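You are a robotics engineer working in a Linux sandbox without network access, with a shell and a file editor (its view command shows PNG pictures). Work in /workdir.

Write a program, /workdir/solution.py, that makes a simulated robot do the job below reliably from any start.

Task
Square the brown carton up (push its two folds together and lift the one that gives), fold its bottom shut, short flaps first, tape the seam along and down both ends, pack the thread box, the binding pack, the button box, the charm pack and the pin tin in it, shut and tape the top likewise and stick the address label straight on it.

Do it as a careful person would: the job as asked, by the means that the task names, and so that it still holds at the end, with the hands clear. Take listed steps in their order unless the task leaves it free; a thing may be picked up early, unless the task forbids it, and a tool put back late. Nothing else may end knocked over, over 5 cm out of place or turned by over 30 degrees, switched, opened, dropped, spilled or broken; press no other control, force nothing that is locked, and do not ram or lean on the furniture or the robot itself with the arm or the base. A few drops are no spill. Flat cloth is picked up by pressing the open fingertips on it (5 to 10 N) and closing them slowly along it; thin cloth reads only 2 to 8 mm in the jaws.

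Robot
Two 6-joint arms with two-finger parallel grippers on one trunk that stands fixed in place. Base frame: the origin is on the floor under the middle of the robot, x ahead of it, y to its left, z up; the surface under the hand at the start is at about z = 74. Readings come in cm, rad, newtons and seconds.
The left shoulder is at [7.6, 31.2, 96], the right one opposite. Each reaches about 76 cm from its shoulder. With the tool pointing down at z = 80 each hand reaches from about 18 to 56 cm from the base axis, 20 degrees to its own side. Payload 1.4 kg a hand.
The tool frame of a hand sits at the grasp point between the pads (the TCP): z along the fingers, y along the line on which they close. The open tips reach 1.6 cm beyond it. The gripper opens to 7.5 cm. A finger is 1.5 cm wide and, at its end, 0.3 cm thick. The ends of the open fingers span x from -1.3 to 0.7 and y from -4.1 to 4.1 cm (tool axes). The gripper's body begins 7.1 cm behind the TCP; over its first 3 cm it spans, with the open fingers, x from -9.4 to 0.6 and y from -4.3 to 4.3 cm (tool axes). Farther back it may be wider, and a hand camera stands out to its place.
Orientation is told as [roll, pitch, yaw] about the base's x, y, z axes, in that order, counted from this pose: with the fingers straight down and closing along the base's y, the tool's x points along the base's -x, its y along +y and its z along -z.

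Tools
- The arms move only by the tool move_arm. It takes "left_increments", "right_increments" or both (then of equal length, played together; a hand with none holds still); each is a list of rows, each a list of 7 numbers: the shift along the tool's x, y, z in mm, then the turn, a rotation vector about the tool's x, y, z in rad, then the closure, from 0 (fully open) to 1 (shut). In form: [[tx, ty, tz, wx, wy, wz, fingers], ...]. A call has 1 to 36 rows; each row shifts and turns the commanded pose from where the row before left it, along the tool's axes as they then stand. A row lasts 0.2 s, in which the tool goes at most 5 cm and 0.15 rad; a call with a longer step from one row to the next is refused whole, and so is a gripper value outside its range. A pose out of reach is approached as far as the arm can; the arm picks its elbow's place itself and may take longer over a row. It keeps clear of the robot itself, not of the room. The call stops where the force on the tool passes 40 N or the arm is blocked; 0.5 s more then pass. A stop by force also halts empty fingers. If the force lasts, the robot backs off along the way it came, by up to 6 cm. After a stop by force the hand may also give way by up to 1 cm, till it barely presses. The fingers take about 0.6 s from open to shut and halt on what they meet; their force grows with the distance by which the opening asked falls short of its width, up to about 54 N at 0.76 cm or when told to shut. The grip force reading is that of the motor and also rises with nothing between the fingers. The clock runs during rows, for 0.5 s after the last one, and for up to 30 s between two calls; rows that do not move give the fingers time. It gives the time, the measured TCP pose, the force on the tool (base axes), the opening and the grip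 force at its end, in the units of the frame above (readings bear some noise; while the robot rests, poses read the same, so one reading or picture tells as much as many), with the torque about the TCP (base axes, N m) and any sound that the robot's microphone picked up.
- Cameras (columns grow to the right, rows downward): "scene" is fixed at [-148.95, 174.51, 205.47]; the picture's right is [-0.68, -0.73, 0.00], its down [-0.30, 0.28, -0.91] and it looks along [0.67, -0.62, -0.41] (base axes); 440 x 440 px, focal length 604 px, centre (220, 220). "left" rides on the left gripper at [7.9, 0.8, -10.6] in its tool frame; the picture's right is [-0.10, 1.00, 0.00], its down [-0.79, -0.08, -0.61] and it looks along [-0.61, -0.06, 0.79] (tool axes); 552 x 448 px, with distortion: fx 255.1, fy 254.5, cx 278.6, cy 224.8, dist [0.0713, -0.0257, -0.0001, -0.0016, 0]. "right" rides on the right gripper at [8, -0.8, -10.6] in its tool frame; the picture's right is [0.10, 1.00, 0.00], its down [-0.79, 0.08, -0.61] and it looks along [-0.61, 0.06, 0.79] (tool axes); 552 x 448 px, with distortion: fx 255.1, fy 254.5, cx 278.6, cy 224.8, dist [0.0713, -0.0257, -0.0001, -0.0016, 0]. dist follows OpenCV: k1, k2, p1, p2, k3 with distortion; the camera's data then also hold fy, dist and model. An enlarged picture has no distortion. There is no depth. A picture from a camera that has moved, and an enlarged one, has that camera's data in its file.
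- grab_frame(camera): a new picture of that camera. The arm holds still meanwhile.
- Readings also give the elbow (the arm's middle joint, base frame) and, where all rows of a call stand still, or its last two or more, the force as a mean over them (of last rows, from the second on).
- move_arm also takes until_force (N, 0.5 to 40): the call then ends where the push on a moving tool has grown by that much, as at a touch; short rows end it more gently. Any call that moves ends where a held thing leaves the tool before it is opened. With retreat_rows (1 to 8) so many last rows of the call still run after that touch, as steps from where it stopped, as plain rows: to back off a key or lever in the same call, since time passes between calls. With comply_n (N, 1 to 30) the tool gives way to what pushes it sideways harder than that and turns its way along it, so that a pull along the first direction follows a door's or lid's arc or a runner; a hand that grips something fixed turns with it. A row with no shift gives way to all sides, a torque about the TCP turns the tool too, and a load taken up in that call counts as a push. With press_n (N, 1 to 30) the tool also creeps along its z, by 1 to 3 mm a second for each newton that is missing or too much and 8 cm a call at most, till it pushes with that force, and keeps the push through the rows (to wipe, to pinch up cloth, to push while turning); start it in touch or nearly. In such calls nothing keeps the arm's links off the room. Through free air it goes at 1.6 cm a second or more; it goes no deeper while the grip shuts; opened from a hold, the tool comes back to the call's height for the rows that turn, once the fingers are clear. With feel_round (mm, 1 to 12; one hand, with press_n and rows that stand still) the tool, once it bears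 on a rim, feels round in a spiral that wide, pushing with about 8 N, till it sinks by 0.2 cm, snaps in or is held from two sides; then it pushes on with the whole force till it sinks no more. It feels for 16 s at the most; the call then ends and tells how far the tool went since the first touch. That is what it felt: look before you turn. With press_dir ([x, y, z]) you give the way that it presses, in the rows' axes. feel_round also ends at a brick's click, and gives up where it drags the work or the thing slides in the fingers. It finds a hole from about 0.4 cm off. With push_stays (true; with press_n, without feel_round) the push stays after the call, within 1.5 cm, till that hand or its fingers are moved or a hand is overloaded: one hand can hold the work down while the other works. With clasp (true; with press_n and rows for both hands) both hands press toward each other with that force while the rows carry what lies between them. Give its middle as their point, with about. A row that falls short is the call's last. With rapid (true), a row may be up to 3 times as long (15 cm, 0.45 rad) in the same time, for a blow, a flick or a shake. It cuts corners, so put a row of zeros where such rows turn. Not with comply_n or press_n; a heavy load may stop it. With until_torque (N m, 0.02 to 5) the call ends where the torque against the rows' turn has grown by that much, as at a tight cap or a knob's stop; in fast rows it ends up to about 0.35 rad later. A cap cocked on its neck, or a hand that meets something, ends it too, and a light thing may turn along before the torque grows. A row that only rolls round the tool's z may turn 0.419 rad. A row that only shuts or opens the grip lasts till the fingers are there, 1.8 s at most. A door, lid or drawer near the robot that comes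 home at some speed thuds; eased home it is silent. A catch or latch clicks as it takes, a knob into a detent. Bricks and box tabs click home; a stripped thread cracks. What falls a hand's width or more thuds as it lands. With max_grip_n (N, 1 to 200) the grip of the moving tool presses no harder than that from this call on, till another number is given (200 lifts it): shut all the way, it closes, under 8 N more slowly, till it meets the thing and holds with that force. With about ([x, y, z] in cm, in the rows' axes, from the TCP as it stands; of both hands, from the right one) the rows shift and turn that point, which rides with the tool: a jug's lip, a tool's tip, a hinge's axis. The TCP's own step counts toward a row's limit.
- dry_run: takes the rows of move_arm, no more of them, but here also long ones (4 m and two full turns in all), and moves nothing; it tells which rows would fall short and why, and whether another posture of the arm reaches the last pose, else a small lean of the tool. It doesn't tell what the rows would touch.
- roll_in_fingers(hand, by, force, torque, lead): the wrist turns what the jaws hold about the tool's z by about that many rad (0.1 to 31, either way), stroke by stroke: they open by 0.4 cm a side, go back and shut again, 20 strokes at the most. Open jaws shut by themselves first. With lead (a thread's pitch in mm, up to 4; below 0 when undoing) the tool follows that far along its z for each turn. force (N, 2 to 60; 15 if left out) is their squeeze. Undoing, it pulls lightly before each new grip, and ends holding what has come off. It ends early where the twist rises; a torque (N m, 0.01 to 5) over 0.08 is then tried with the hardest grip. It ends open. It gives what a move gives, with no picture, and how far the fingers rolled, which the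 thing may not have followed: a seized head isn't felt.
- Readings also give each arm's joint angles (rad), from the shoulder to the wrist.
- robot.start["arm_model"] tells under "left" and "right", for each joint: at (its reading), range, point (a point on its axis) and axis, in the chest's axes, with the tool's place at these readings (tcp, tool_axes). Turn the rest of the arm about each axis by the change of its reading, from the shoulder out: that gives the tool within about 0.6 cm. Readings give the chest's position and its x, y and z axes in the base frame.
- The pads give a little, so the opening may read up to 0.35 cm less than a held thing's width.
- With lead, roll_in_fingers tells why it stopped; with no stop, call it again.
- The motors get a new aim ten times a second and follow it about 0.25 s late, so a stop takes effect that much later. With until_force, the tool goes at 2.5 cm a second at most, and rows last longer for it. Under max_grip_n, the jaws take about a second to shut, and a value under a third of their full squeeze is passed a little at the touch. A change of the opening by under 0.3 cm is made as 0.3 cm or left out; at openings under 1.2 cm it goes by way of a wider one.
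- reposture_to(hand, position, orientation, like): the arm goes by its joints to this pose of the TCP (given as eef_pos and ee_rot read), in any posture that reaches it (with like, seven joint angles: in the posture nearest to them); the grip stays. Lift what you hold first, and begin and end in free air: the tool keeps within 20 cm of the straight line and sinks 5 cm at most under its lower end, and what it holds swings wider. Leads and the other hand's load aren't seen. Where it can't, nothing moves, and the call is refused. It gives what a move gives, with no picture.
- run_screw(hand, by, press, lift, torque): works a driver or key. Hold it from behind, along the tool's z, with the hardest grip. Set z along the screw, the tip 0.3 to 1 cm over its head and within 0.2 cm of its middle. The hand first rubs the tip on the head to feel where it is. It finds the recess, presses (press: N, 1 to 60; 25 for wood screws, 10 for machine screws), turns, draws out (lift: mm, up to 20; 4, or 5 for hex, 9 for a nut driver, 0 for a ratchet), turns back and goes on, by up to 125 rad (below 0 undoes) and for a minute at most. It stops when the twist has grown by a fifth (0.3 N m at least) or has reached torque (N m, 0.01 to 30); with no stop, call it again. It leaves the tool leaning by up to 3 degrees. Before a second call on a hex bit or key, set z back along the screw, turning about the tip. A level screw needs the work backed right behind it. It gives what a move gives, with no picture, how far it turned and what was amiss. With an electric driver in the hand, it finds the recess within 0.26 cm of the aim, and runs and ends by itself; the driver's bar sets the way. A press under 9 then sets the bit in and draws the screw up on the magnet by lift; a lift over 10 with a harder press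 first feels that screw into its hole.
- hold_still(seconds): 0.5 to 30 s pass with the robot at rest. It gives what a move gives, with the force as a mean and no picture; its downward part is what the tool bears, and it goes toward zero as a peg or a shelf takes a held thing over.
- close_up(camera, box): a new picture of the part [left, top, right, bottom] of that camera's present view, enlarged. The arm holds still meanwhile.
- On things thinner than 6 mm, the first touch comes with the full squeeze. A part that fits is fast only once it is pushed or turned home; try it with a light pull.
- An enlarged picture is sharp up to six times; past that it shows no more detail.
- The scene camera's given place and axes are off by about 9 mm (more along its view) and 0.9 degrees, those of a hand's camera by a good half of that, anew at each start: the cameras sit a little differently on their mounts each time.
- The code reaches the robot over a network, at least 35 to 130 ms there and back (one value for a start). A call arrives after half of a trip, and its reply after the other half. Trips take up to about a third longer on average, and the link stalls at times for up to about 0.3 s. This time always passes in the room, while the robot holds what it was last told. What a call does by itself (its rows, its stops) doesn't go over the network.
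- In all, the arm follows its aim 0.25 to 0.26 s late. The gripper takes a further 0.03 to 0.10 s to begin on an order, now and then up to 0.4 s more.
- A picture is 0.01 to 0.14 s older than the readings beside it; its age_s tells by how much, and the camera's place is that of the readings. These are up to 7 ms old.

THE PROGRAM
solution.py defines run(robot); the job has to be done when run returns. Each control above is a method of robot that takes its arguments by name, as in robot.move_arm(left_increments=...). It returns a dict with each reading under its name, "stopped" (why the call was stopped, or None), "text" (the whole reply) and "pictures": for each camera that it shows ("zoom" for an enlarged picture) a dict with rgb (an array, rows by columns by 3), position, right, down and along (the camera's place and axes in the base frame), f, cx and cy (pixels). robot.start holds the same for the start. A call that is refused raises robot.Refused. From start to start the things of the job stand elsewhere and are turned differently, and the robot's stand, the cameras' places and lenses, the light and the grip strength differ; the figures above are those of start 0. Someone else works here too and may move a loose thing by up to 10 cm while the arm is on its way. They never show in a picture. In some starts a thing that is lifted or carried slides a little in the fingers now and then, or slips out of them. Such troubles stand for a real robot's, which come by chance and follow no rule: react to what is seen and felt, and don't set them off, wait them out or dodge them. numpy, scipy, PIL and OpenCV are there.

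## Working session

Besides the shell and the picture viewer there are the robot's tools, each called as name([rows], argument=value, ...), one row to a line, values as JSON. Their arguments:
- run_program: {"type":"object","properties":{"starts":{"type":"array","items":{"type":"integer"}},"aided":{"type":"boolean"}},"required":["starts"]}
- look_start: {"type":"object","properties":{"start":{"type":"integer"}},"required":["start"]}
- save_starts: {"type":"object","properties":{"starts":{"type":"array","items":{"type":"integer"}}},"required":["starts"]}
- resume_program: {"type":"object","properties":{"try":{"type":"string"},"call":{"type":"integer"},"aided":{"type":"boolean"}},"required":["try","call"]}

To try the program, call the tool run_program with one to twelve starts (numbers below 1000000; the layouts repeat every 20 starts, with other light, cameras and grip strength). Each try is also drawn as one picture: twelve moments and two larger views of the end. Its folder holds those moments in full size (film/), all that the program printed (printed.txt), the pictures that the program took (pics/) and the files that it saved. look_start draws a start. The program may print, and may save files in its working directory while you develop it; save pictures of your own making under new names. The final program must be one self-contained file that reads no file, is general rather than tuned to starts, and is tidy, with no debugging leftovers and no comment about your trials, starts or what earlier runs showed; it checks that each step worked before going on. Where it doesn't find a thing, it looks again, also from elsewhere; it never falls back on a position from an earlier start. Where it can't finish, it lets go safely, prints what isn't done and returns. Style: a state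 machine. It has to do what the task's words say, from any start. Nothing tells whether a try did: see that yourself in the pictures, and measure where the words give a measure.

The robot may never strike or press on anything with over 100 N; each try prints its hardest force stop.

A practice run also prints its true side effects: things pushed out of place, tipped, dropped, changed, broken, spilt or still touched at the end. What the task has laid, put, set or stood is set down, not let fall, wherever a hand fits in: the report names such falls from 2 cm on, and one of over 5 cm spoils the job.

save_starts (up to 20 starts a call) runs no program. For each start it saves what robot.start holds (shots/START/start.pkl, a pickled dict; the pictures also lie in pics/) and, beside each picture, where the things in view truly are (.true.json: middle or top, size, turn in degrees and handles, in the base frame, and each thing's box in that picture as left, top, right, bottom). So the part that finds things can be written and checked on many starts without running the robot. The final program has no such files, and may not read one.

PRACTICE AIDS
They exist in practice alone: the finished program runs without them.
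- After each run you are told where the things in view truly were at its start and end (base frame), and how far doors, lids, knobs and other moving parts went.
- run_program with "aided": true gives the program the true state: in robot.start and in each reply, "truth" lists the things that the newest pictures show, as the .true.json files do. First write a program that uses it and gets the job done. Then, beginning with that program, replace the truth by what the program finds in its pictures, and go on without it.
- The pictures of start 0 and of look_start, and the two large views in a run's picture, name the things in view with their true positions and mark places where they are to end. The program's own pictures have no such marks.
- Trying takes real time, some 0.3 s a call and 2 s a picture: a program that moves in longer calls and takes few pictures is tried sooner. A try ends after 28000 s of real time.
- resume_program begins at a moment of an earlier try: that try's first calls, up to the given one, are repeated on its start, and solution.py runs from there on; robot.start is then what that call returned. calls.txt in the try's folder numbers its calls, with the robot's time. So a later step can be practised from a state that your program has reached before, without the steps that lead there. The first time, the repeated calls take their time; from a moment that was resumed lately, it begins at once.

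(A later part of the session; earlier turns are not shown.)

```bash
cd /workdir && cat src/10_base.py src/20_arm.py src/25_space.py src/40_rig.py
```

```text
"""Squares up a flat carton, tapes its bottom, packs it, tapes its top and labels it.

Lengths are in cm, forces in N, angles in degrees where a name says so and else in rad.
Poses are 4 x 4 matrices in the base frame.
"""
import re
from collections import Counter, namedtuple
from dataclasses import dataclass
from functools import cached_property, lru_cache
from itertools import product

import cv2
import numpy as np
from scipy import ndimage
from scipy.optimize import least_squares
from scipy.spatial.distance import cdist
from scipy.spatial.transform import Rotation

TABLE = 74.0                       # height of the mat
SQUARE = 2.54                      # side of a square of the mat's grid
X, Y, Z = np.eye(3)
DOWN = np.diag([-1.0, 1.0, -1.0])  # tool axes with the fingers straight down
JAW = 7.5                          # widest opening
TIP = 1.6                          # how far the fingertips reach beyond the TCP
FINGERTIP = np.array([-0.3, 0.0, TIP])


class Trouble(Exception):
    """A step did not come out as it should."""


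# ---------------------------------------------------------------- geometry

def unit(v):
    v = np.asarray(v, float)
    return v / np.linalg.norm(v, axis=-1, keepdims=True)


def turn(vector):
    """Rotation matrix of a rotation vector."""
    return cv2.Rodrigues(np.asarray(vector, float))[0]


def turn_vector(matrix):
    return Rotation.from_matrix(matrix).as_rotvec()


def about(axis, degrees):
    return turn(np.asarray(axis, float) * np.radians(degrees))


def pose(position=(0, 0, 0), axes=np.eye(3)):
    matrix = np.eye(4)
    matrix[:3, :3] = axes
    matrix[:3, 3] = position
    return matrix


def inverse(matrix):
    return pose(-matrix[:3, :3].T @ matrix[:3, 3], matrix[:3, :3].T)


def apply(matrix, points):
    return np.asarray(points, float) @ matrix[:3, :3].T + matrix[:3, 3]


def shifted(matrix, offset):
    return pose(matrix[:3, 3] + offset, matrix[:3, :3])


def mix(a, b, share):
    return np.asarray(a, float) * (1 - share) + np.asarray(b, float) * share


def between(a, b, share, point=(0, 0, 0)):
    """The pose that lies a share of the way from a to b, if one of its points goes straight."""
    rotation = a[:3, :3] @ turn(share * turn_vector(a[:3, :3].T @ b[:3, :3]))
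    return tool_at(mix(apply(a, point), apply(b, point), share), rotation, point)


def gap(a, b):
    """Distance and angle between two poses."""
    return (np.linalg.norm(a[:3, 3] - b[:3, 3]),
            np.linalg.norm(turn_vector(a[:3, :3].T @ b[:3, :3])))


def flat_pose(x, y, z, yaw):
    return pose((x, y, z), about(Z, yaw))


def heading(matrix):
    """Direction of a pose's x axis in degrees."""
    return np.degrees(np.arctan2(matrix[1, 0], matrix[0, 0]))


def wrap(value, period=360.0):
    return (value + period / 2) % period - period / 2


def hand_axes(yaw=0.0, pitch=0.0, roll=0.0):
    """Fingers down, leant to the left by roll and forward by pitch, then turned by yaw."""
    return about(Z, yaw) @ about(Y, -pitch) @ about(X, roll) @ DOWN


def tool_at(point, axes, tool_point=(0, 0, 0)):
    """The tool pose that brings a point of the tool to a point of the room."""
    return pose(np.asarray(point, float) - axes @ np.asarray(tool_point, float), axes)


def nearest_rotation(matrix):
    u, _, vt = np.linalg.svd(matrix)
    return u @ vt


# ---------------------------------------------------------------- one arm

JOINTS = [0, 1, 3, 4, 5, 6]                                 # the readings that are real joints
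STIFFNESS = np.array([80.0, 80.0, 80.0, 10.0, 10.0, 10.0])  # of the motors, N m / rad
FLEX = np.radians([0.0, 0.05, 0.1, 0.35, 0.5, 0.0])         # bending that no reading shows, per N m
GRIP_FLEX = np.radians([0.0, 0.0, 0.0, 0.0, 0.0, 1.5])      # and that of the fingers under a load
LINK_MASS = np.array([0.3, 1.3, 0.9, 0.4, 0.4, 0.65])
UPPER_ARM, FOREARM, FOREARM_KINK, WRIST = 26.4, 25.22, 0.2402, 7.39
LEAST_BEND = 0.25                                           # keeps the elbow short of straight
WRIST_TO_TCP = np.array([4.4, 0.0, 16.66])
SEAT_LEAN = np.radians([0.0, -1.0, 0.0])                    # of an arm's seat on the stand


class Arm:
    """Kinematics of one arm, with the errors of its joint readings, its camera's mount and its seat.

    read and command are in the robot's own coordinates; all other poses are true ones.
    """

    def __init__(self, name, start):
        model = start["arm_model"][name]
        chest = np.array(start["chest position"], float)
        self.name = name
        self.side = 1 if name == "left" else -1
        self.home_angles = np.array(model["at"])[JOINTS]
        self.limits = np.array(model["range"])[JOINTS]
        self.limits[2, 0] = FOREARM_KINK + LEAST_BEND
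        self.points = np.array(model["point"])[JOINTS] + chest
        self.axes = unit(np.array(model["axis"])[JOINTS])
        self.home = pose(np.array(model["tcp"]) + chest, nearest_rotation(np.array(model["tool_axes"]).T))
        self.base = np.array([*self.points[0, :2], self.points[1, 2]])
        self.adjust(np.zeros(18))
        self.mat_colour = None
        self.hold(None)
        self.push, self.point = np.zeros(3), FINGERTIP
        self.take(start)
        self.command, self.sure = self.read, True
        self.goal = self.now()
        self.closure = float(np.clip(1 - self.opening / JAW, 0, 1))

    def adjust(self, errors):
        self.errors, self.offsets, self.mount = errors, errors[:6], errors[6:12]
        self.seat = tool_at(self.base + errors[15:], turn(SEAT_LEAN + errors[12:15]), self.base)

    def hold(self, thing, grip=np.eye(4), cargo=np.zeros((0, 4)), load=None):
        """Notes what the hand carries and the tool's pose in its frame; spheres that cover it, and its weight
        and centre, are given in the tool's frame."""
        self.holding, self.grip, self.cargo, self.load = thing, grip, cargo, load
        self.flex = FLEX + (GRIP_FLEX if load else 0)

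    def has_lost(self):
        return self.holding is not None and self.opening < self.holding.width - 0.7

    def take(self, reply):
        name = self.name
        self.angles = np.array(reply[name + "_joint angles"])[JOINTS]
        axes = Rotation.from_euler("xyz", reply[name + "_ee_rot"]).as_matrix() @ DOWN
        self.read = pose(reply[name + "_eef_pos"], axes)
        self.opening = reply[name + "_opening"]
        self.force = np.array(reply.get(name + "_mean force", reply[name + "_wrist_force"]))

    def chain(self, angles):
        """Tool pose, and a point and the direction of each joint's axis."""
        moved = self.seat
        points, axes = [], []
        for point, axis, change in zip(self.points, self.axes, angles - self.home_angles):
            points.append(apply(moved, point))
            axes.append(moved[:3, :3] @ axis)
            rotation = turn(axis * change)
            moved = moved @ pose(point - rotation @ point, rotation)
        return moved @ self.home, np.array(points), np.array(axes)

    def solve(self, tool):
        """Joint angles for a tool pose, and their least distance from a limit (below 0: out of reach)."""
        tool = inverse(self.seat) @ tool
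        wrist = apply(tool, -WRIST_TO_TCP) - self.base
        azimuth = np.arctan2(wrist[1], wrist[0])
        axes = turn(-azimuth * Z) @ tool[:3, :3]
        lean = np.arcsin(np.clip(axes[1, 2], -1, 1))
        dip = wrap(np.arctan2(axes[0, 2], axes[2, 2]) - 2.4, 2 * np.pi) + 2.4
        out = np.hypot(wrist[0], wrist[1]) - 2.0 - WRIST * np.sin(dip)
        up = wrist[2] - WRIST * np.cos(dip)
        cosine = (out ** 2 + up ** 2 - UPPER_ARM ** 2 - FOREARM ** 2) / (2 * UPPER_ARM * FOREARM)
        bend = np.arccos(np.clip(cosine, -1, np.cos(LEAST_BEND)))
        shoulder = np.arctan2(out, up) - np.arctan2(FOREARM * np.sin(bend), UPPER_ARM + FOREARM * np.cos(bend))
        elbow = bend + FOREARM_KINK
        rest = (turn((dip - np.pi) * Y) @ turn(lean * X) @ DOWN).T @ axes
        angles = np.array([-self.side * azimuth, shoulder, elbow, dip - shoulder - elbow,
                           np.pi / 2 + self.side * lean, -self.side * np.arctan2(rest[1, 0], rest[0, 0])])
        angles[2] -= max(cosine - np.cos(LEAST_BEND), 0) / np.sin(LEAST_BEND)
        read = angles - self.offsets
        return angles, min(np.min(read - self.limits[:, 0]), np.min(self.limits[:, 1] - read))

    def within(self, angles, margin):
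        """The nearest true joint angles whose readings keep a margin from their limits."""
        return np.clip(angles - self.offsets, *(self.limits + (margin, -margin)).T) + self.offsets

    @staticmethod
    def torques(points, axes, at, force):
        return np.einsum("ij,ij->i", axes, np.cross(at - points, force)) / 100

    def load_torques(self, tool, points, axes):
        if self.load is None:
            return np.zeros(6)
        weight, centre = self.load
        return self.torques(points, axes, apply(tool, centre), -weight * Z)

    def sag(self, tool, points, axes):
        """How far each joint bends under the arm's own weight and its load."""
        centres = [points[0], points[1:3].mean(0), points[2:4].mean(0), points[4], points[5],
                   apply(tool, (-4, 0, -8))]
        total = self.load_torques(tool, points, axes)
        for link, (mass, centre) in enumerate(zip(LINK_MASS, centres)):
            total[:link + 1] += self.torques(points, axes, centre, -9.81 * mass * Z)[:link + 1]
        return self.flex * total

    def changed(self, tool, angles, change):
        """The tool pose after a small change of the joint angles."""
        return self.chain(angles + change)[0] @ inverse(self.chain(angles)[0]) @ tool

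    def now(self):
        """Where the tool truly is."""
        tool, points, axes = self.chain(self.angles)
        pushing = self.torques(points, axes, apply(tool, self.point), self.push)
        bent = self.sag(tool, points, axes) - self.flex * pushing / 2
        return self.changed(self.seat @ self.read, self.angles, self.offsets + bent)

    def effort(self, shift):
        """The further push that would shift the working point so."""
        tool, points, axes = self.chain(self.angles)
        levers = np.cross(axes, apply(tool, self.point) - points)
        give = levers.T @ (levers * (1 / STIFFNESS + self.flex)[:, None]) / 100
        return np.linalg.solve(give, shift)

    def miss(self):
        return apply(self.goal, self.point) - apply(self.now(), self.point)

    def eased(self, tool, point, margin=0.06):
        """A pose turned about one of its points as little as keeps the joints a margin from their limits."""
        at = apply(tool, point)
        for _ in range(8):
            angles = self.solve(tool)[0]
            excess = self.within(angles, margin) - angles
            bound = np.abs(excess) > 2e-3
            if not bound.any():
                break
            tried = [self.solve(tool_at(at, turn(0.005 * axis) @ tool[:3, :3], point))[0] for axis in (X, Y, Z)]
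            step = np.linalg.lstsq((tried - angles).T[bound] / 0.005, excess[bound], rcond=0.02)[0]
            tool = tool_at(at, turn(step / max(1, np.linalg.norm(step) / 0.1)) @ tool[:3, :3], point)
        return tool

    def aim(self, tool, force, point):
        """The command under which the tool rests at a pose while one of its points pushes with a force."""
        tool = self.eased(tool, point)
        angles, room = self.solve(tool)
        if room < 0:
            raise Trouble("the %s hand cannot reach %s" % (self.name, tool[:3, 3].round(1)))
        reached, points, axes = self.chain(angles)
        pushing = self.torques(points, axes, apply(reached, point), force)
        change = (pushing - self.load_torques(reached, points, axes)) / STIFFNESS
        change += self.flex * pushing - self.sag(reached, points, axes)
        change = self.within(angles + change, 0.015) - self.offsets - angles
        return inverse(self.seat) @ self.changed(tool, angles, change)



# ---------------------------------------------------------------- room to move

def beads(start, end, radius, count):
    """A row of spheres (x, y, z, radius)."""
    return np.c_[np.linspace(start, end, count), np.full(count, radius)]


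def carried(matrix, spheres):
    return np.c_[apply(matrix, spheres[:, :3]), spheres[:, 3]]


Block = namedtuple("Block", "frame half sides")


def block(frame, size, centre=(0, 0, 0), sides=4):
    """A box or, with many sides, a drum."""
    return Block(frame @ pose(centre), np.asarray(size, float) / 2, sides)


@lru_cache(maxsize=None)
def hand_spheres(side, opening):
    rows = [beads((-4.4, 0, -12), (-4.4, 0, -17), 3.1, 3), beads((-1, 0, -13), (6, 0.6 * side, -11), 0.6, 3),
            [(8.9, 0.8 * side, -11.6, 2.1)]]
    rows += [beads((-7.8, y, -8.0), (-1.0, y, -8.0), 1.6, 3) for y in (-2.7, 0, 2.7)]
    rows += [beads((x, y, -6.8), (x, y, -8.6), 0.4, 2) for x in (-9, 0.2) for y in (-3.9, 3.9)]
    for up, front, thickness in ((0.3, -1.2, 0.3), (1.6, -2, 0.55), (3.4, -3.5, 1), (5.2, -5.4, 1.6), (7, -9.4, 2.5)):
        for sign in (-1, 1):
            y = sign * (opening / 2 + thickness - 0.3)
            rows.append(beads((0.3, y, TIP - up), (front + 0.3, y, TIP - up), 0.3, 2 + int(-front / 2.5)))
    return np.vstack(rows)


def body(arm, tool, opening):
    """Spheres that cover an arm and what it carries, or None where it cannot take the pose."""
    angles, room = arm.solve(tool)
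    if room < 0.02:
        return None
    outward, across, up = (arm.seat[:3, :3] @ turn(-arm.side * angles[0] * Z)).T
    upper, fore, ahead = (outward * np.sin(dip) + up * np.cos(dip) for dip in np.cumsum(angles[1:4]))
    back = np.cross(ahead, across)
    base = apply(arm.seat, arm.base)
    elbow = base + 2 * outward + UPPER_ARM * upper
    knuckle = apply(tool, -WRIST_TO_TCP)
    wrist = knuckle - WRIST * ahead
    hand = np.vstack([hand_spheres(arm.side, round(opening, 1)), arm.cargo])
    return np.vstack([carried(tool, hand), beads(knuckle + 4 * back, knuckle + 6.5 * back, 3.2, 2),
                      beads(wrist, wrist + 4 * back + 3 * ahead, 3.4, 2), beads(wrist - 23 * fore, wrist, 3.8, 7),
                      beads(elbow - 1.5 * across, elbow + 1.5 * across, 4.4, 2),
                      beads(elbow, (elbow + base) / 2, 4.0, 4)])


def distance_to_blocks(spheres, blocks):
    frames, halves = np.array([b.frame for b in blocks]), np.array([b.half for b in blocks])
    beyond = np.abs((spheres[None, :, :3] - frames[:, None, :3, 3]) @ frames[:, :3, :3]) - halves[:, None]
    outside = np.linalg.norm(np.maximum(beyond, 0), axis=2) + np.minimum(beyond.max(2), 0)
    return (outside - spheres[:, 3]).min()


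def distance_between(a, b):
    return (cdist(a[:, :3], b[:, :3]) - a[:, 3:] - b[:, 3]).min()


FURNITURE = [block(np.eye(4), (80, 200, 20), (63, 0, TABLE - 10)),              # table
             block(np.eye(4), (34, 80, 20), (0, 0, 76)),                        # stand that bears the arms
             block(np.eye(4), (10, 10, 80), (0, 0, 130)),                       # mast
             block(pose((66, 0, TABLE), about(Y, 20)), (20, 44, 34), (10, 0, 17))]  # instruction board

# ---------------------------------------------------------------- moving

class Way:
    """A waypoint: tool pose, opening of the jaws (None: as it is), and the push of the tool's working point."""

    def __init__(self, tool, opening=None, push=(0, 0, 0), point=FINGERTIP):
        self.tool, self.opening, self.push, self.point = tool, opening, np.asarray(push, float), point


def heard(reply):
    """The sounds that the microphone picked up during a call."""
    return set(re.findall(r"\w+", " ".join(re.findall(r"heard:(.*)", reply["text"]))))


def rest_pose(arm):
    return pose((30, 48 * arm.side, 98), hand_axes(0, 10, 0))


class Rig:
    """Both arms and the cameras, in true coordinates."""

    def __init__(self, robot):
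        self.robot = robot
        self.left, self.right = self.arms = Arm("left", robot.start), Arm("right", robot.start)
        self.calibration = Calibration(self.arms)
        self.things = {}               # the blocks that cover each thing on the table
        self.random = np.random.default_rng(0)

    def call(self, control, **arguments):
        try:
            reply = getattr(self.robot, control)(**arguments)
        except self.robot.Refused as refusal:
            raise Trouble("the robot refused: %s" % refusal) from None
        for arm in self.arms:
            arm.take(reply)
        return reply

    def rows(self, arm, ways, counts):
        """The rows that lead an arm through its waypoints, and the state after each."""
        rows, states = [], []
        command, goal, push, closure = arm.command, arm.goal, arm.push, arm.closure
        for way, count in zip(ways, counts):
            target = closure if way.opening is None else float(np.clip(1 - way.opening / JAW, 0, 1))
            for share in np.arange(1, count + 1) / count:
                tool, pushing = between(goal, way.tool, share, way.point), mix(push, way.push, share)
                aimed = arm.aim(tool, pushing, way.point)
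                distance, angle = gap(command, aimed)
                if distance > 4.9 or angle > 0.148:
                    aimed = between(command, aimed, min(4.9 / (distance + 1e-9), 0.148 / (angle + 1e-9)))
                step = inverse(command) @ aimed
                fingers = closure + share * (target - closure)
                rows.append([float(v) for v in (*step[:3, 3] * 10, *turn_vector(step[:3, :3]), fingers)])
                command = aimed
                states.append((command, tool, pushing, fingers))
            goal, push, closure = way.tool, way.push, target
        return rows, states

    def move(self, paths, speed=15.0, spin=35.0, rest=0, **options):
        """Leads the arms through their waypoints together, at so many cm and degrees a second."""
        paths = {arm: [w if isinstance(w, Way) else Way(w) for w in (p if isinstance(p, list) else [p])]
                 for arm, p in paths.items()}
        length = max(len(ways) for ways in paths.values())
        counts = np.ones(length, int)
        for arm, ways in paths.items():
            ways += [ways[-1]] * (length - len(ways) + rest)
            goal, aimed = arm.goal, arm.command
            for index, way in enumerate(ways[:length]):
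                following = arm.aim(way.tool, way.push, way.point)
                distance, angle = np.maximum(gap(goal, way.tool), gap(aimed, following))
                needed = max(distance / speed, np.degrees(angle) / spin) / 0.2
                counts[index] = max(counts[index], int(np.ceil(needed - 0.05)))
                goal, aimed = way.tool, following
        counts = [*counts, *[1] * rest]
        plans = {arm: self.rows(arm, ways, counts) for arm, ways in paths.items()}
        total = sum(counts)
        for first in range(0, total, 36):
            last = min(first + 36, total)
            rows = {arm.name + "_increments": plan[0][first:last] for arm, plan in plans.items()}
            reply = self.call("move_arm", **rows, **options)
            for arm, plan in plans.items():
                arm.command, arm.goal, arm.push, arm.closure = plan[1][last - 1]
                arm.point = paths[arm][-1].point
            short = max(map(float, re.findall(r"short by ([\d.]+) cm", reply["text"])), default=None)
            for arm in plans if reply["stopped"] or short is not None else []:
                arm.sure = False
            if reply["stopped"] or (short or 0) > 1:
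                for arm in plans:
                    arm.command, arm.goal, arm.push = arm.read, arm.now(), np.zeros(3)
                raise Trouble("an arm was stopped: " + (reply["stopped"] or "out of reach"))
        return reply

    def insist(self, steps, most=6.0, within=0.4, tries=2, level=False, **options):
        """Leads the arms through steps and pushes harder, by so many newtons at most, where they fall behind."""
        extra = {arm: np.zeros(3) for arm in self.arms}
        counted = np.array([1, 1, 0 if level else 1])
        for step in steps:
            for _ in range(tries):
                self.move({arm: Way(way.tool, way.opening, way.push + extra[arm], way.point)
                           for arm, way in step.items()}, **options)
                for arm in step:
                    more = extra[arm] + 0.8 * arm.effort(arm.miss() * counted) * counted
                    extra[arm] = more / max(1, np.linalg.norm(more) / most)
                if max(np.linalg.norm(arm.miss() * counted) for arm in step) < within:
                    break

    def other(self, arm):
        return self.right if arm is self.left else self.left

    def clearance(self, arm, tool, opening, skip=(), alone=False):
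        """How far an arm at a pose stays from the room and, unless it is taken to be alone, from the other arm."""
        spheres = body(arm, tool, opening)
        if spheres is None:
            return -10.0
        blocks = FURNITURE + [b for name, blocks in self.things.items() if name not in skip for b in blocks]
        least = distance_to_blocks(spheres, blocks)
        other = self.other(arm)
        others = None if alone else body(other, other.eased(other.goal, other.point), JAW * (1 - other.closure))
        return least if others is None else min(least, distance_between(spheres, others) - 1.0)

    def route(self, arm, goal, opening, margin=2.0):
        """Tool poses that lead an arm round everything to a goal, or None."""
        if self.clearance(arm, goal, opening) < -1.0:
            return None
        ends = [arm.goal, goal]
        start, end = (arm.within(arm.solve(tool)[0], 0.03) for tool in ends)
        rooms = [self.clearance(arm, tool, opening) for tool in ends]

        def leg(a, b):
            count = 1 + int(max(np.abs(b - a) * (20, 20, 18, 11, 9, 7)))
            tools = [arm.chain(a + (b - a) * share)[0] for share in np.arange(1, count + 1) / count]
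            for index in self.random.permutation(count):
                tool = tools[index]
                near = [max(room, -1.0) - 0.4 + 0.15 * gap(tool, at)[0] for room, at in zip(rooms, ends)]
                if self.clearance(arm, tool, opening) < min(margin, *near):
                    return None
            return tools

        def lifted(tool, spread):
            offset = self.random.normal(size=3) * spread + Z * self.random.uniform(0, 3 * spread)
            angles, room = arm.solve(shifted(tool, offset - tool[:3, 2] * self.random.uniform(0, 2 * spread)))
            return arm.within(angles, 0.1)

        direct = leg(start, end)
        if direct is not None:
            return direct[:-1] + [goal]
        trees = [[(start, [])], [(end, [])]]
        for attempt in range(240):
            tree, facing = trees[attempt % 2], trees[1 - attempt % 2]
            origin, way = tree[self.random.integers(len(tree)) if attempt % 4 > 1 else 0]
            via = lifted(arm.chain(origin)[0], 2.0 + attempt / 40)
            if attempt > 20 and attempt % 3 == 0:
                via = via + self.random.uniform(0, 0.6) * (arm.home_angles * (0, 1, 1, 1, 1, 0) - via)
            out = leg(origin, via)
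            if out is None:
                continue
            tree.append((via, way + out))
            for meeting, rest in sorted(facing, key=lambda node: np.abs(node[0] - via).max())[:3]:
                across = leg(via, meeting)
                if across is not None:
                    tools = way + out + across[:-1] + rest[::-1]
                    return (tools if attempt % 2 == 0 else tools[::-1]) + [goal]
        return None

    def travel(self, arm, way, speed):
        """Takes one arm through free air to a waypoint, if there is a way."""
        opening = JAW * (1 - arm.closure)
        arm.goal = arm.eased(arm.goal, arm.point)
        if way.opening is not None and way.opening < opening - 0.3:
            self.move({arm: Way(arm.goal, way.opening)}, rest=1)
            opening = way.opening
        tools = self.route(arm, arm.eased(way.tool, way.point), arm.opening if len(arm.cargo) else opening)
        if tools is not None:
            self.move({arm: [Way(tool) for tool in tools[:-1]] + [Way(way.tool, None, way.push, way.point)]},
                      speed=speed, spin=42)
            if way.opening is not None and way.opening > opening + 0.3:
                self.move({arm: way}, rest=1)
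            if not arm.sure:
                self.renew_command(arm)
        return tools is not None

    def renew_command(self, arm):
        """After a stop it is not known exactly where an arm is told to be, so it is told anew."""
        orientation = Rotation.from_matrix(arm.command[:3, :3] @ DOWN).as_euler("xyz")
        self.call("reposture_to", hand=arm.name, position=arm.command[:3, 3].tolist(), orientation=orientation.tolist(),
                  like=np.insert(arm.angles, 2, 0).tolist())
        arm.sure = True

    def back_off(self, arm):
        """Ends a hand's push, and its pinch unless it carries a thing, and draws it back and up as far as it can."""
        arm.goal, pinching = arm.now(), arm.holding is None and arm.opening > 0.15
        self.move({arm: Way(arm.goal, max(arm.opening + 1, 3) if pinching else None)}, rest=2)
        for back, up in ((5, 3), (2, 4), (4, 0), (0, 2)):
            tool = shifted(arm.goal @ pose((0, 0, -back)), up * Z)
            if self.clearance(arm, tool, arm.opening) > min(self.clearance(arm, arm.goal, arm.opening), 1):
                self.move({arm: tool}, speed=6)
                break

    def go(self, goals, speed=25.0):
        """Takes the arms to their waypoints one after the other; one that is in the way steps aside."""
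        waiting = {arm: way if isinstance(way, Way) else Way(way) for arm, way in goals.items()}
        aside = list(waiting)[1:]
        while waiting:
            done = next((arm for arm, way in waiting.items() if self.travel(arm, way, speed)), None)
            if done is not None:
                del waiting[done]
            elif not aside or not self.travel(aside[0], Way(rest_pose(aside.pop())), speed):
                raise Trouble("no free way for the %s hand" % next(iter(waiting)).name)

    def grip(self, openings, **options):
        """Sets the jaws and gives them time."""
        ways = {arm: Way(arm.goal, opening, arm.push, arm.point) for arm, opening in openings.items()}
        return self.move(ways, rest=3, **options)

    def seize(self, arm, thing, force):
        """Shuts the jaws on a thing."""
        self.grip({arm: 0}, max_grip_n=force)
        note(thing.name, arm.opening)
        if abs(arm.opening - thing.width) > 0.5:
            raise Trouble("the hand missed the " + thing.name)
        del self.things[thing.name]

    def lift(self, arm):
        """Lifts what a hand has gripped, and makes sure that it has come along."""
        self.move({arm: shifted(arm.goal, 5.5 * Z)}, speed=7)
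        if arm.has_lost():
            raise Trouble("the %s has slipped out" % arm.holding.name)

    def set_down(self, arm, frame):
        """Lays what a hand holds at a place, lets go and draws back."""
        tool = frame @ arm.grip
        self.go({arm: shifted(tool, 4 * Z)}, speed=18)
        self.move({arm: shifted(tool, 0.1 * Z)}, speed=4)
        arm.hold(None)
        self.move({arm: tool})
        self.grip({arm: min(arm.opening + 2.3, JAW)})
        self.move({arm: tool @ pose((0, 0, -6))})

    def wait(self, seconds):
        self.call("hold_still", seconds=seconds)

    def look(self, arm):
        view = View(self.robot.grab_frame(camera=arm.name)["pictures"][arm.name])
        self.calibration.place(arm, view)
        return view
```

```bash
cd /workdir && cat src/50_carton.py src/55_sight.py
```

```text
# ---------------------------------------------------------------- the carton's shape

LENGTH, WIDTH, HEIGHT = 23.7, 16.7, 10.1   # outside of the walls
CARD, FLAP = 0.35, 8.0
SHORT_HINGE, LONG_HINGE = 4.7, 5.1         # above the middle of the walls
LID = LONG_HINGE + CARD                    # outer face of the shut flaps, with a little to spare
OUTWARD = np.array([X, -X, Y, -Y])         # the two short walls, then the two long ones
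FLAT_SHEAR = 88.0
OPEN, FOLDED, SHUT = (0.0,) * 4, (88.0, 88.0, 50.0, 50.0), (90.0,) * 4   # degrees of the four flaps of one end


class Carton:
    """Place and shape of the carton.

    Its frame lies in the middle of the walls, with x along the long ones and z out of the end that is
    worked on. It lies on the long wall at +y, or stands with that end up. Shear is how far it is from
    square; flaps and under tell how far the flaps of that end and of the other one are bent inward.
    """

    def __init__(self, place, lying, shear=0.0, flaps=OPEN, under=OPEN):
        self.place, self.lying, self.shear = np.array(place, float), lying, shear
        self.flaps, self.under = np.array(flaps, float), np.array(under, float)
        self.depth = LONG_HINGE + (FLAP if self.under[2] < 45 else CARD / 2)
        height = CARD + (WIDTH / 2 - CARD) * np.cos(np.radians(shear)) if lying else self.depth
        self.frame = flat_pose(*self.place[:2], TABLE + height, self.place[2])
        if lying:
            self.frame = self.frame @ pose(axes=about(X, -90))

    def but(self, **changes):
        now = dict(place=self.place, lying=self.lying, shear=self.shear, flaps=self.flaps, under=self.under)
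        return Carton(**{**now, **changes})

    def blocks(self):
        """The four walls, the flaps that are worked on, and the other flaps."""
        slant = about(Z, -self.shear)
        walls, flaps, under = [], [], []
        for index, outward in enumerate(OUTWARD):
            short = index < 2
            normal = slant @ outward if short else outward
            middle = (outward * (LENGTH / 2 - CARD) if short else slant @ outward * (WIDTH / 2 - CARD))
            middle = middle + normal * CARD / 2
            edge = np.array([-normal[1], normal[0], 0])
            span = (WIDTH if short else LENGTH) - 2 * CARD
            walls.append(block(self.frame @ pose(middle, np.array([edge, Z, normal]).T), (span, HEIGHT, CARD)))
            for up, degrees, plates in ((1, self.flaps[index], flaps), (-1, self.under[index], under)):
                cos, sin = np.cos(np.radians(degrees)), np.sin(np.radians(degrees))
                axes = np.array([up * edge, up * cos * Z - sin * normal, cos * normal + up * sin * Z]).T
                hinge = pose(middle + up * Z * (SHORT_HINGE if short else LONG_HINGE), axes)
                plates.append(block(self.frame @ hinge, (span - 0.3, FLAP, CARD), (0, FLAP / 2, 0)))
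        return walls + flaps + under

    def holds(self, point):
        """Whether a point lies within the walls of the standing carton, seen from above."""
        return np.all(np.abs(apply(inverse(self.frame), point)[:2]) < (LENGTH / 2, WIDTH / 2))

    def near(self, place, distance, degrees):
        return np.hypot(*(self.place - place)[:2]) < distance and abs(self.place[2] - place[2]) < degrees


# ---------------------------------------------------------------- fitting shapes to pictures

WORK_AREA = ((25, -66), (65, 45))   # corners of the part of the mat where things can lie


@lru_cache(maxsize=None)
def prism(half, sides):
    """A block's faces (normal, distance) and points on its edges, each with the two faces that meet there."""
    angles = np.arange(sides) * 2 * np.pi / sides
    normals = np.vstack([np.c_[np.cos(angles), np.sin(angles), 0 * angles], Z, -Z])
    distances = np.linalg.norm(normals * half, axis=1)
    corners = np.c_[np.cos(angles + np.pi / sides), np.sin(angles + np.pi / sides), 0 * angles]
    corners *= np.array(half) / np.cos(np.pi / sides)
    spacing, up, points, faces = max(0.4, max(half) / 10), half[2] * Z, [], []
    for side, corner in enumerate(corners):
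        for start, end, other in ((corner - up, corner + up, (side + 1) % sides),
                                  (corners[side - 1] + up, corner + up, sides),
                                  (corners[side - 1] - up, corner - up, sides + 1)):
            count = int(np.linalg.norm(end - start) / spacing + 0.5)
            points += [mix(start, end, (index + 0.5) / count) for index in range(count)]
            faces += [(side, other)] * count
    return normals, distances, np.array(points), np.array(faces)


def form(solid):
    return prism(tuple(solid.half), solid.sides)


def outline(blocks):
    return np.vstack([apply(solid.frame, form(solid)[2]) for solid in blocks])


def hidden(eye, points, blocks):
    """Which points lie behind or within a block."""
    covered = np.zeros(len(points), bool)
    for solid in blocks:
        normals, distances = form(solid)[:2]
        back = inverse(solid.frame)
        start = normals @ apply(back, eye) - distances + 0.03
        rates = apply(back, points) @ normals.T - distances + 0.03 - start + 1e-9
        crossings = -start / rates
        enters, leaves = np.where(rates < 0, crossings, 0).max(1), np.where(rates > 0, crossings, 1).min(1)
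        covered |= enters < leaves
    return covered


def contour(view, blocks, screens=()):
    """Which points of the outline show as a block's border, their outward normals in the picture,
    and whether they border the whole shape."""
    borders, outward, lengthwise = [], [], []
    for solid in blocks:
        normals, distances, _, faces = form(solid)
        facing = normals @ apply(inverse(solid.frame), view.eye) > distances
        first, second = normals[faces.T] @ solid.frame[:3, :3].T
        borders.append(facing[faces[:, 0]] != facing[faces[:, 1]])
        outward.append(first + second)
        lengthwise.append(unit(np.cross(first, second)))
    points, outward, lengthwise = outline(blocks), np.vstack(outward), np.vstack(lengthwise)
    shown = np.flatnonzero(np.concatenate(borders) & (view.sample(view.clear, view.project(points)) > 0.99))
    shown = shown[~hidden(view.eye, points[shown], [*blocks, *screens])]
    points = points[shown]
    aside = unit(np.cross(points - view.eye, lengthwise[shown]))
    aside *= np.sign((aside * outward[shown]).sum(1, keepdims=True))
    pixels, beside, ahead = (view.project(points + 0.05 * step) for step in (0, aside, lengthwise[shown]))
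    normals = unit((ahead - pixels)[:, ::-1] * (1, -1) + 1e-9)
    normals *= np.sign(((beside - pixels) * normals).sum(1, keepdims=True))
    return shown, normals, ~hidden(view.eye, mix(view.eye, points + 0.3 * aside, 3), blocks)


class Sight:
    """Looks for things of certain colours in a few views."""

    STEPS = np.linspace(-3, 3, 25)

    def __init__(self, views, colours, screens=()):
        self.views, self.screens = views, screens
        self.shares = [view.share(colours) for view in views]

    def votes(self, points):
        """For each view 1 where a point shows in the colours, -1 where it does not, and 0 where it is out of sight."""
        votes = []
        for view, share in zip(self.views, self.shares):
            pixels = view.project(points)
            votes.append(view.sample(view.clear * (2 * share - 1), pixels))
        return np.array(votes)

    def search(self, blocks, centre, reach, yaws, step, count):
        """Some places (x, y, yaw) where much of a shape shows in the colours and little of the ground round it."""
        skin = []
        for solid in blocks:
            points = form(solid)[2] * (1 - np.minimum(0.5 * step / solid.half, 1))
            chosen = np.random.default_rng(0).integers(len(points), size=40 + 100 // len(blocks) ** 2)
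            skin.extend(apply(solid.frame, points[chosen]))
        skin = np.array(skin)
        angles = np.radians(np.arange(0, 360, 6))
        directions = np.c_[np.cos(angles), np.sin(angles), 0 * angles]
        foot = skin[skin[:, 2] < skin[:, 2].min() + 1.5]
        middle = foot.mean(0)
        spokes = (((foot - middle) @ directions.T).max(0) + 2 * step) / np.maximum(directions @ directions.T, 1e-3)
        ring = middle + directions * spokes.min(1, keepdims=True)
        ring[:, 2] = outline(blocks)[:, 2].min()
        points = np.vstack([skin, ring]) / step
        levels, layer = np.unique(np.round(points[:, 2]), return_inverse=True)
        low, high = np.clip([np.subtract(centre[:2], reach), np.add(centre[:2], reach)], *WORK_AREA)
        size, rim = ((high - low) / step).astype(int) + 1, int(np.linalg.norm(points[:, :2], axis=1).max()) + 2
        ticks = [start + np.arange(-rim, length + rim) * step for start, length in zip(low, size)]
        grid = np.meshgrid(levels * step, *ticks, indexing="ij")
        votes = self.votes(np.stack(grid, -1)[..., [1, 2, 0]])
        filled = votes.sum(0) / (np.abs(votes).sum(0) + 0.5)
        free = np.maximum(-votes.min(0), -filled)
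        scores = []
        for yaw in yaws:
            cells = np.round(points @ about(Z, yaw).T).astype(int) + rim
            parts = [(filled if index < len(skin) else free)[level, x:x + size[0], y:y + size[1]]
                     for index, (level, (x, y, _)) in enumerate(zip(layer, cells))]
            scores.append(sum(parts[:len(skin)]) / len(skin) + 0.3 * sum(parts[len(skin):]) / len(ring))
        scores, places = np.array(scores), []
        for _ in range(count):
            turned, x, y = np.unravel_index(scores.argmax(), scores.shape)
            places.append(np.array([low[0] + x * step, low[1] + y * step, yaws[turned]]))
            scores[max(turned - 2, 0):turned + 3, max(x - 2, 0):x + 3, max(y - 2, 0):y + 3] = -np.inf
        return places

    def filled(self, blocks):
        """How far the inside of a shape shows in the colours, from -1 to 1."""
        points = np.vstack([apply(solid.frame, 0.85 * form(solid)[2]) for solid in blocks])
        votes = self.votes(points) * [~hidden(view.eye, points, self.screens) for view in self.views]
        return votes.sum() / (np.abs(votes).sum() + 0.1 * len(points))

    def edges(self, blocks, scale, only=None):
        """For each view, the edges next to the outer outline, or to chosen points of it (True: to all)."""
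        points, found = outline(blocks), []
        for view, share in zip(self.views, self.shares):
            shown, normals, outer = contour(view, blocks, self.screens)
            used = outer if only is None else np.broadcast_to(only, len(points))[shown]
            if not used.any():
                continue
            shown, normals, outer = shown[used], normals[used], outer[used]
            pixels = view.project(points[shown])
            width = np.maximum(scale * view.focal[0] / np.linalg.norm(points[shown] - view.eye, axis=1), 1.5)
            line = pixels[:, None] + (width[:, None] * self.STEPS)[..., None] * normals[:, None]
            layers = np.dstack([view.tones, share])
            change = view.sample(layers, line + normals[:, None]) - view.sample(layers, line - normals[:, None])
            signal = 1.5 * np.linalg.norm(change[..., :3], axis=2) + outer[:, None] * np.maximum(-change[..., 3], 0)
            signal *= (view.sample(view.clear, line) > 0.99) * np.exp(-self.STEPS ** 2 / 4)
            weights = signal ** 4 + 1e-12
            targets = pixels + (weights @ self.STEPS / weights.sum(1) * width)[:, None] * normals
            found.append((view, shown, normals, targets, 1 - 1 / (1 + (signal.max(1) / 0.3) ** 2), width))
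        return found

    def match(self, blocks, scale=0.12, only=None):
        """How many points of the outline show, and the share of them that lie on edges."""
        strengths = np.concatenate([[], *(edge[4] for edge in self.edges(blocks, scale, only))])
        return len(strengths), strengths.sum() / (len(strengths) + 3)

    def fit(self, shape, values, spread, scales=(0.6, 0.4, 0.3, 0.2, 0.15, 0.1, 0.1), only=None):
        """Changes the values of a shape till its outline lies on the pictures' edges."""
        first, values, spread = np.array(values, float), np.array(values, float), np.array(spread, float)
        for scale in scales:
            nudged = np.array([outline(shape(values + 0.01 * step)) for step in (0 * spread, *np.diag(spread))])
            normal, pull = np.eye(len(values)), (first - values) / spread
            for view, shown, normals, targets, strength, width in self.edges(shape(values), scale, only):
                misses = ((targets - view.project(nudged[:, shown])) * normals).sum(2) / width
                slopes = (misses[0] - misses[1:]) / 0.01
                weighted = slopes * strength / (1 + misses[0] ** 2)
                normal, pull = normal + weighted @ slopes.T, pull + weighted @ misses[0]
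            values = values + np.linalg.solve(normal, pull) * spread
        return values


# ---------------------------------------------------------------- finding things

BROWN = {"card": 1.0, "tape": 1.0, "yellow": 0.7, "wood": 0.5}


@dataclass(eq=False)
class Thing:
    """Something that rests on a level surface: how it looks, and how high its frame lies."""
    name: str
    colours: dict
    shape: list         # the blocks that show in these colours, in its own frame
    level: float
    turns: int          # in how many ways it can be turned without a change
    width: float = 0.0  # between the jaws
    bulk: list = None   # the blocks that the arms keep clear of, if not those of its shape

    def blocks(self, frame):
        return [solid._replace(frame=frame @ solid.frame) for solid in self.shape]

    def cover(self, frame):
        return [solid._replace(frame=frame @ solid.frame) for solid in self.bulk or self.shape]

    def find(self, views, centre=(0, 0), reach=np.inf, screens=(), ground=0.0):
        """Its frame, or None if the views do not show it clearly."""
        def frame(place):
            return flat_pose(*place[:2], self.level + ground, place[2])

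        def blocks(place):
            return self.blocks(frame(place))

        sight, hue = Sight(views, self.colours, screens), Sight(views, dict([*self.colours.items()][:1]), screens)
        radius = np.linalg.norm(outline(self.shape)[:, :2], axis=1).max()
        step = np.clip(radius / 8, 0.5, 1)
        yaws = np.arange(0, 360 / self.turns, np.degrees(1.3 * step / radius))
        places = [sight.fit(blocks, place, (1, 1, 8 if len(yaws) > 2 else 0.01))
                  for place in sight.search(blocks((0, 0, 0)), centre, reach, yaws, step, 4)]
        places = [place for place in places if hue.filled(blocks(place)) > -0.85]
        if not places:
            return None
        place = max(places, key=lambda place: sight.match(blocks(place))[1] + 0.5 * sight.filled(blocks(place)))
        count, share = sight.match(blocks(place))
        note("   find", self.name, place, count, share, sight.filled(blocks(place)), hue.filled(blocks(place)))
        return frame(place) if count > 30 and share > 0.75 and sight.filled(blocks(place)) > 0.2 else None


def fit_carton(sight, guess, reach, turn_by):
    """The carton that is most like a guess and fits the views, and the share of its outline that lies on edges."""
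    def carton(values):
        return guess.but(place=values[:3], shear=values[3], flaps=values[4:])

    def blocks(values):
        return carton(values).blocks()

    yaws = guess.place[2] + np.arange(-turn_by, turn_by + 1, 4)
    found = sight.search(guess.but(place=(0, 0, 0)).blocks(), guess.place, reach, yaws, 1.0, 2)
    spread = (1.5, 1.5, 6, 0.02 if guess.shear > 80 else 6, *[0.01] * 4)
    fits = [sight.fit(blocks, np.r_[place, guess.shear, guess.flaps], spread, (1.2, 0.9, 0.7, 0.5, 0.35, 0.25, 0.15))
            for place in (*found, guess.place)]
    values = max(fits, key=lambda values: sight.match(blocks(values))[1])
    free_edge = np.concatenate([np.where(form(solid)[3][:, 0] == 1, index, -1) for index, solid in enumerate(guess.blocks())])
    if not guess.lying and guess.flaps[2] < 80:
        for flap in (2, 3, 0, 1):
            def merit(degrees):
                bent = blocks(np.where(np.arange(8) == 4 + flap, degrees, values))
                count, share = sight.match(bent, 0.2, free_edge == 4 + flap)
                return count * (share - 0.3) + 12 * sight.filled([bent[4 + flap]]) - 0.02 * abs(degrees - guess.flaps[flap])
            values[4 + flap] = max(np.arange(-9, 112, 4), key=merit)
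        spread = (*spread[:4], 3, 3, 3, 3)
    values = sight.fit(blocks, values, spread, (0.2, 0.12, 0.1), True)
    return carton(values), sight.match(blocks(values))[1]
```

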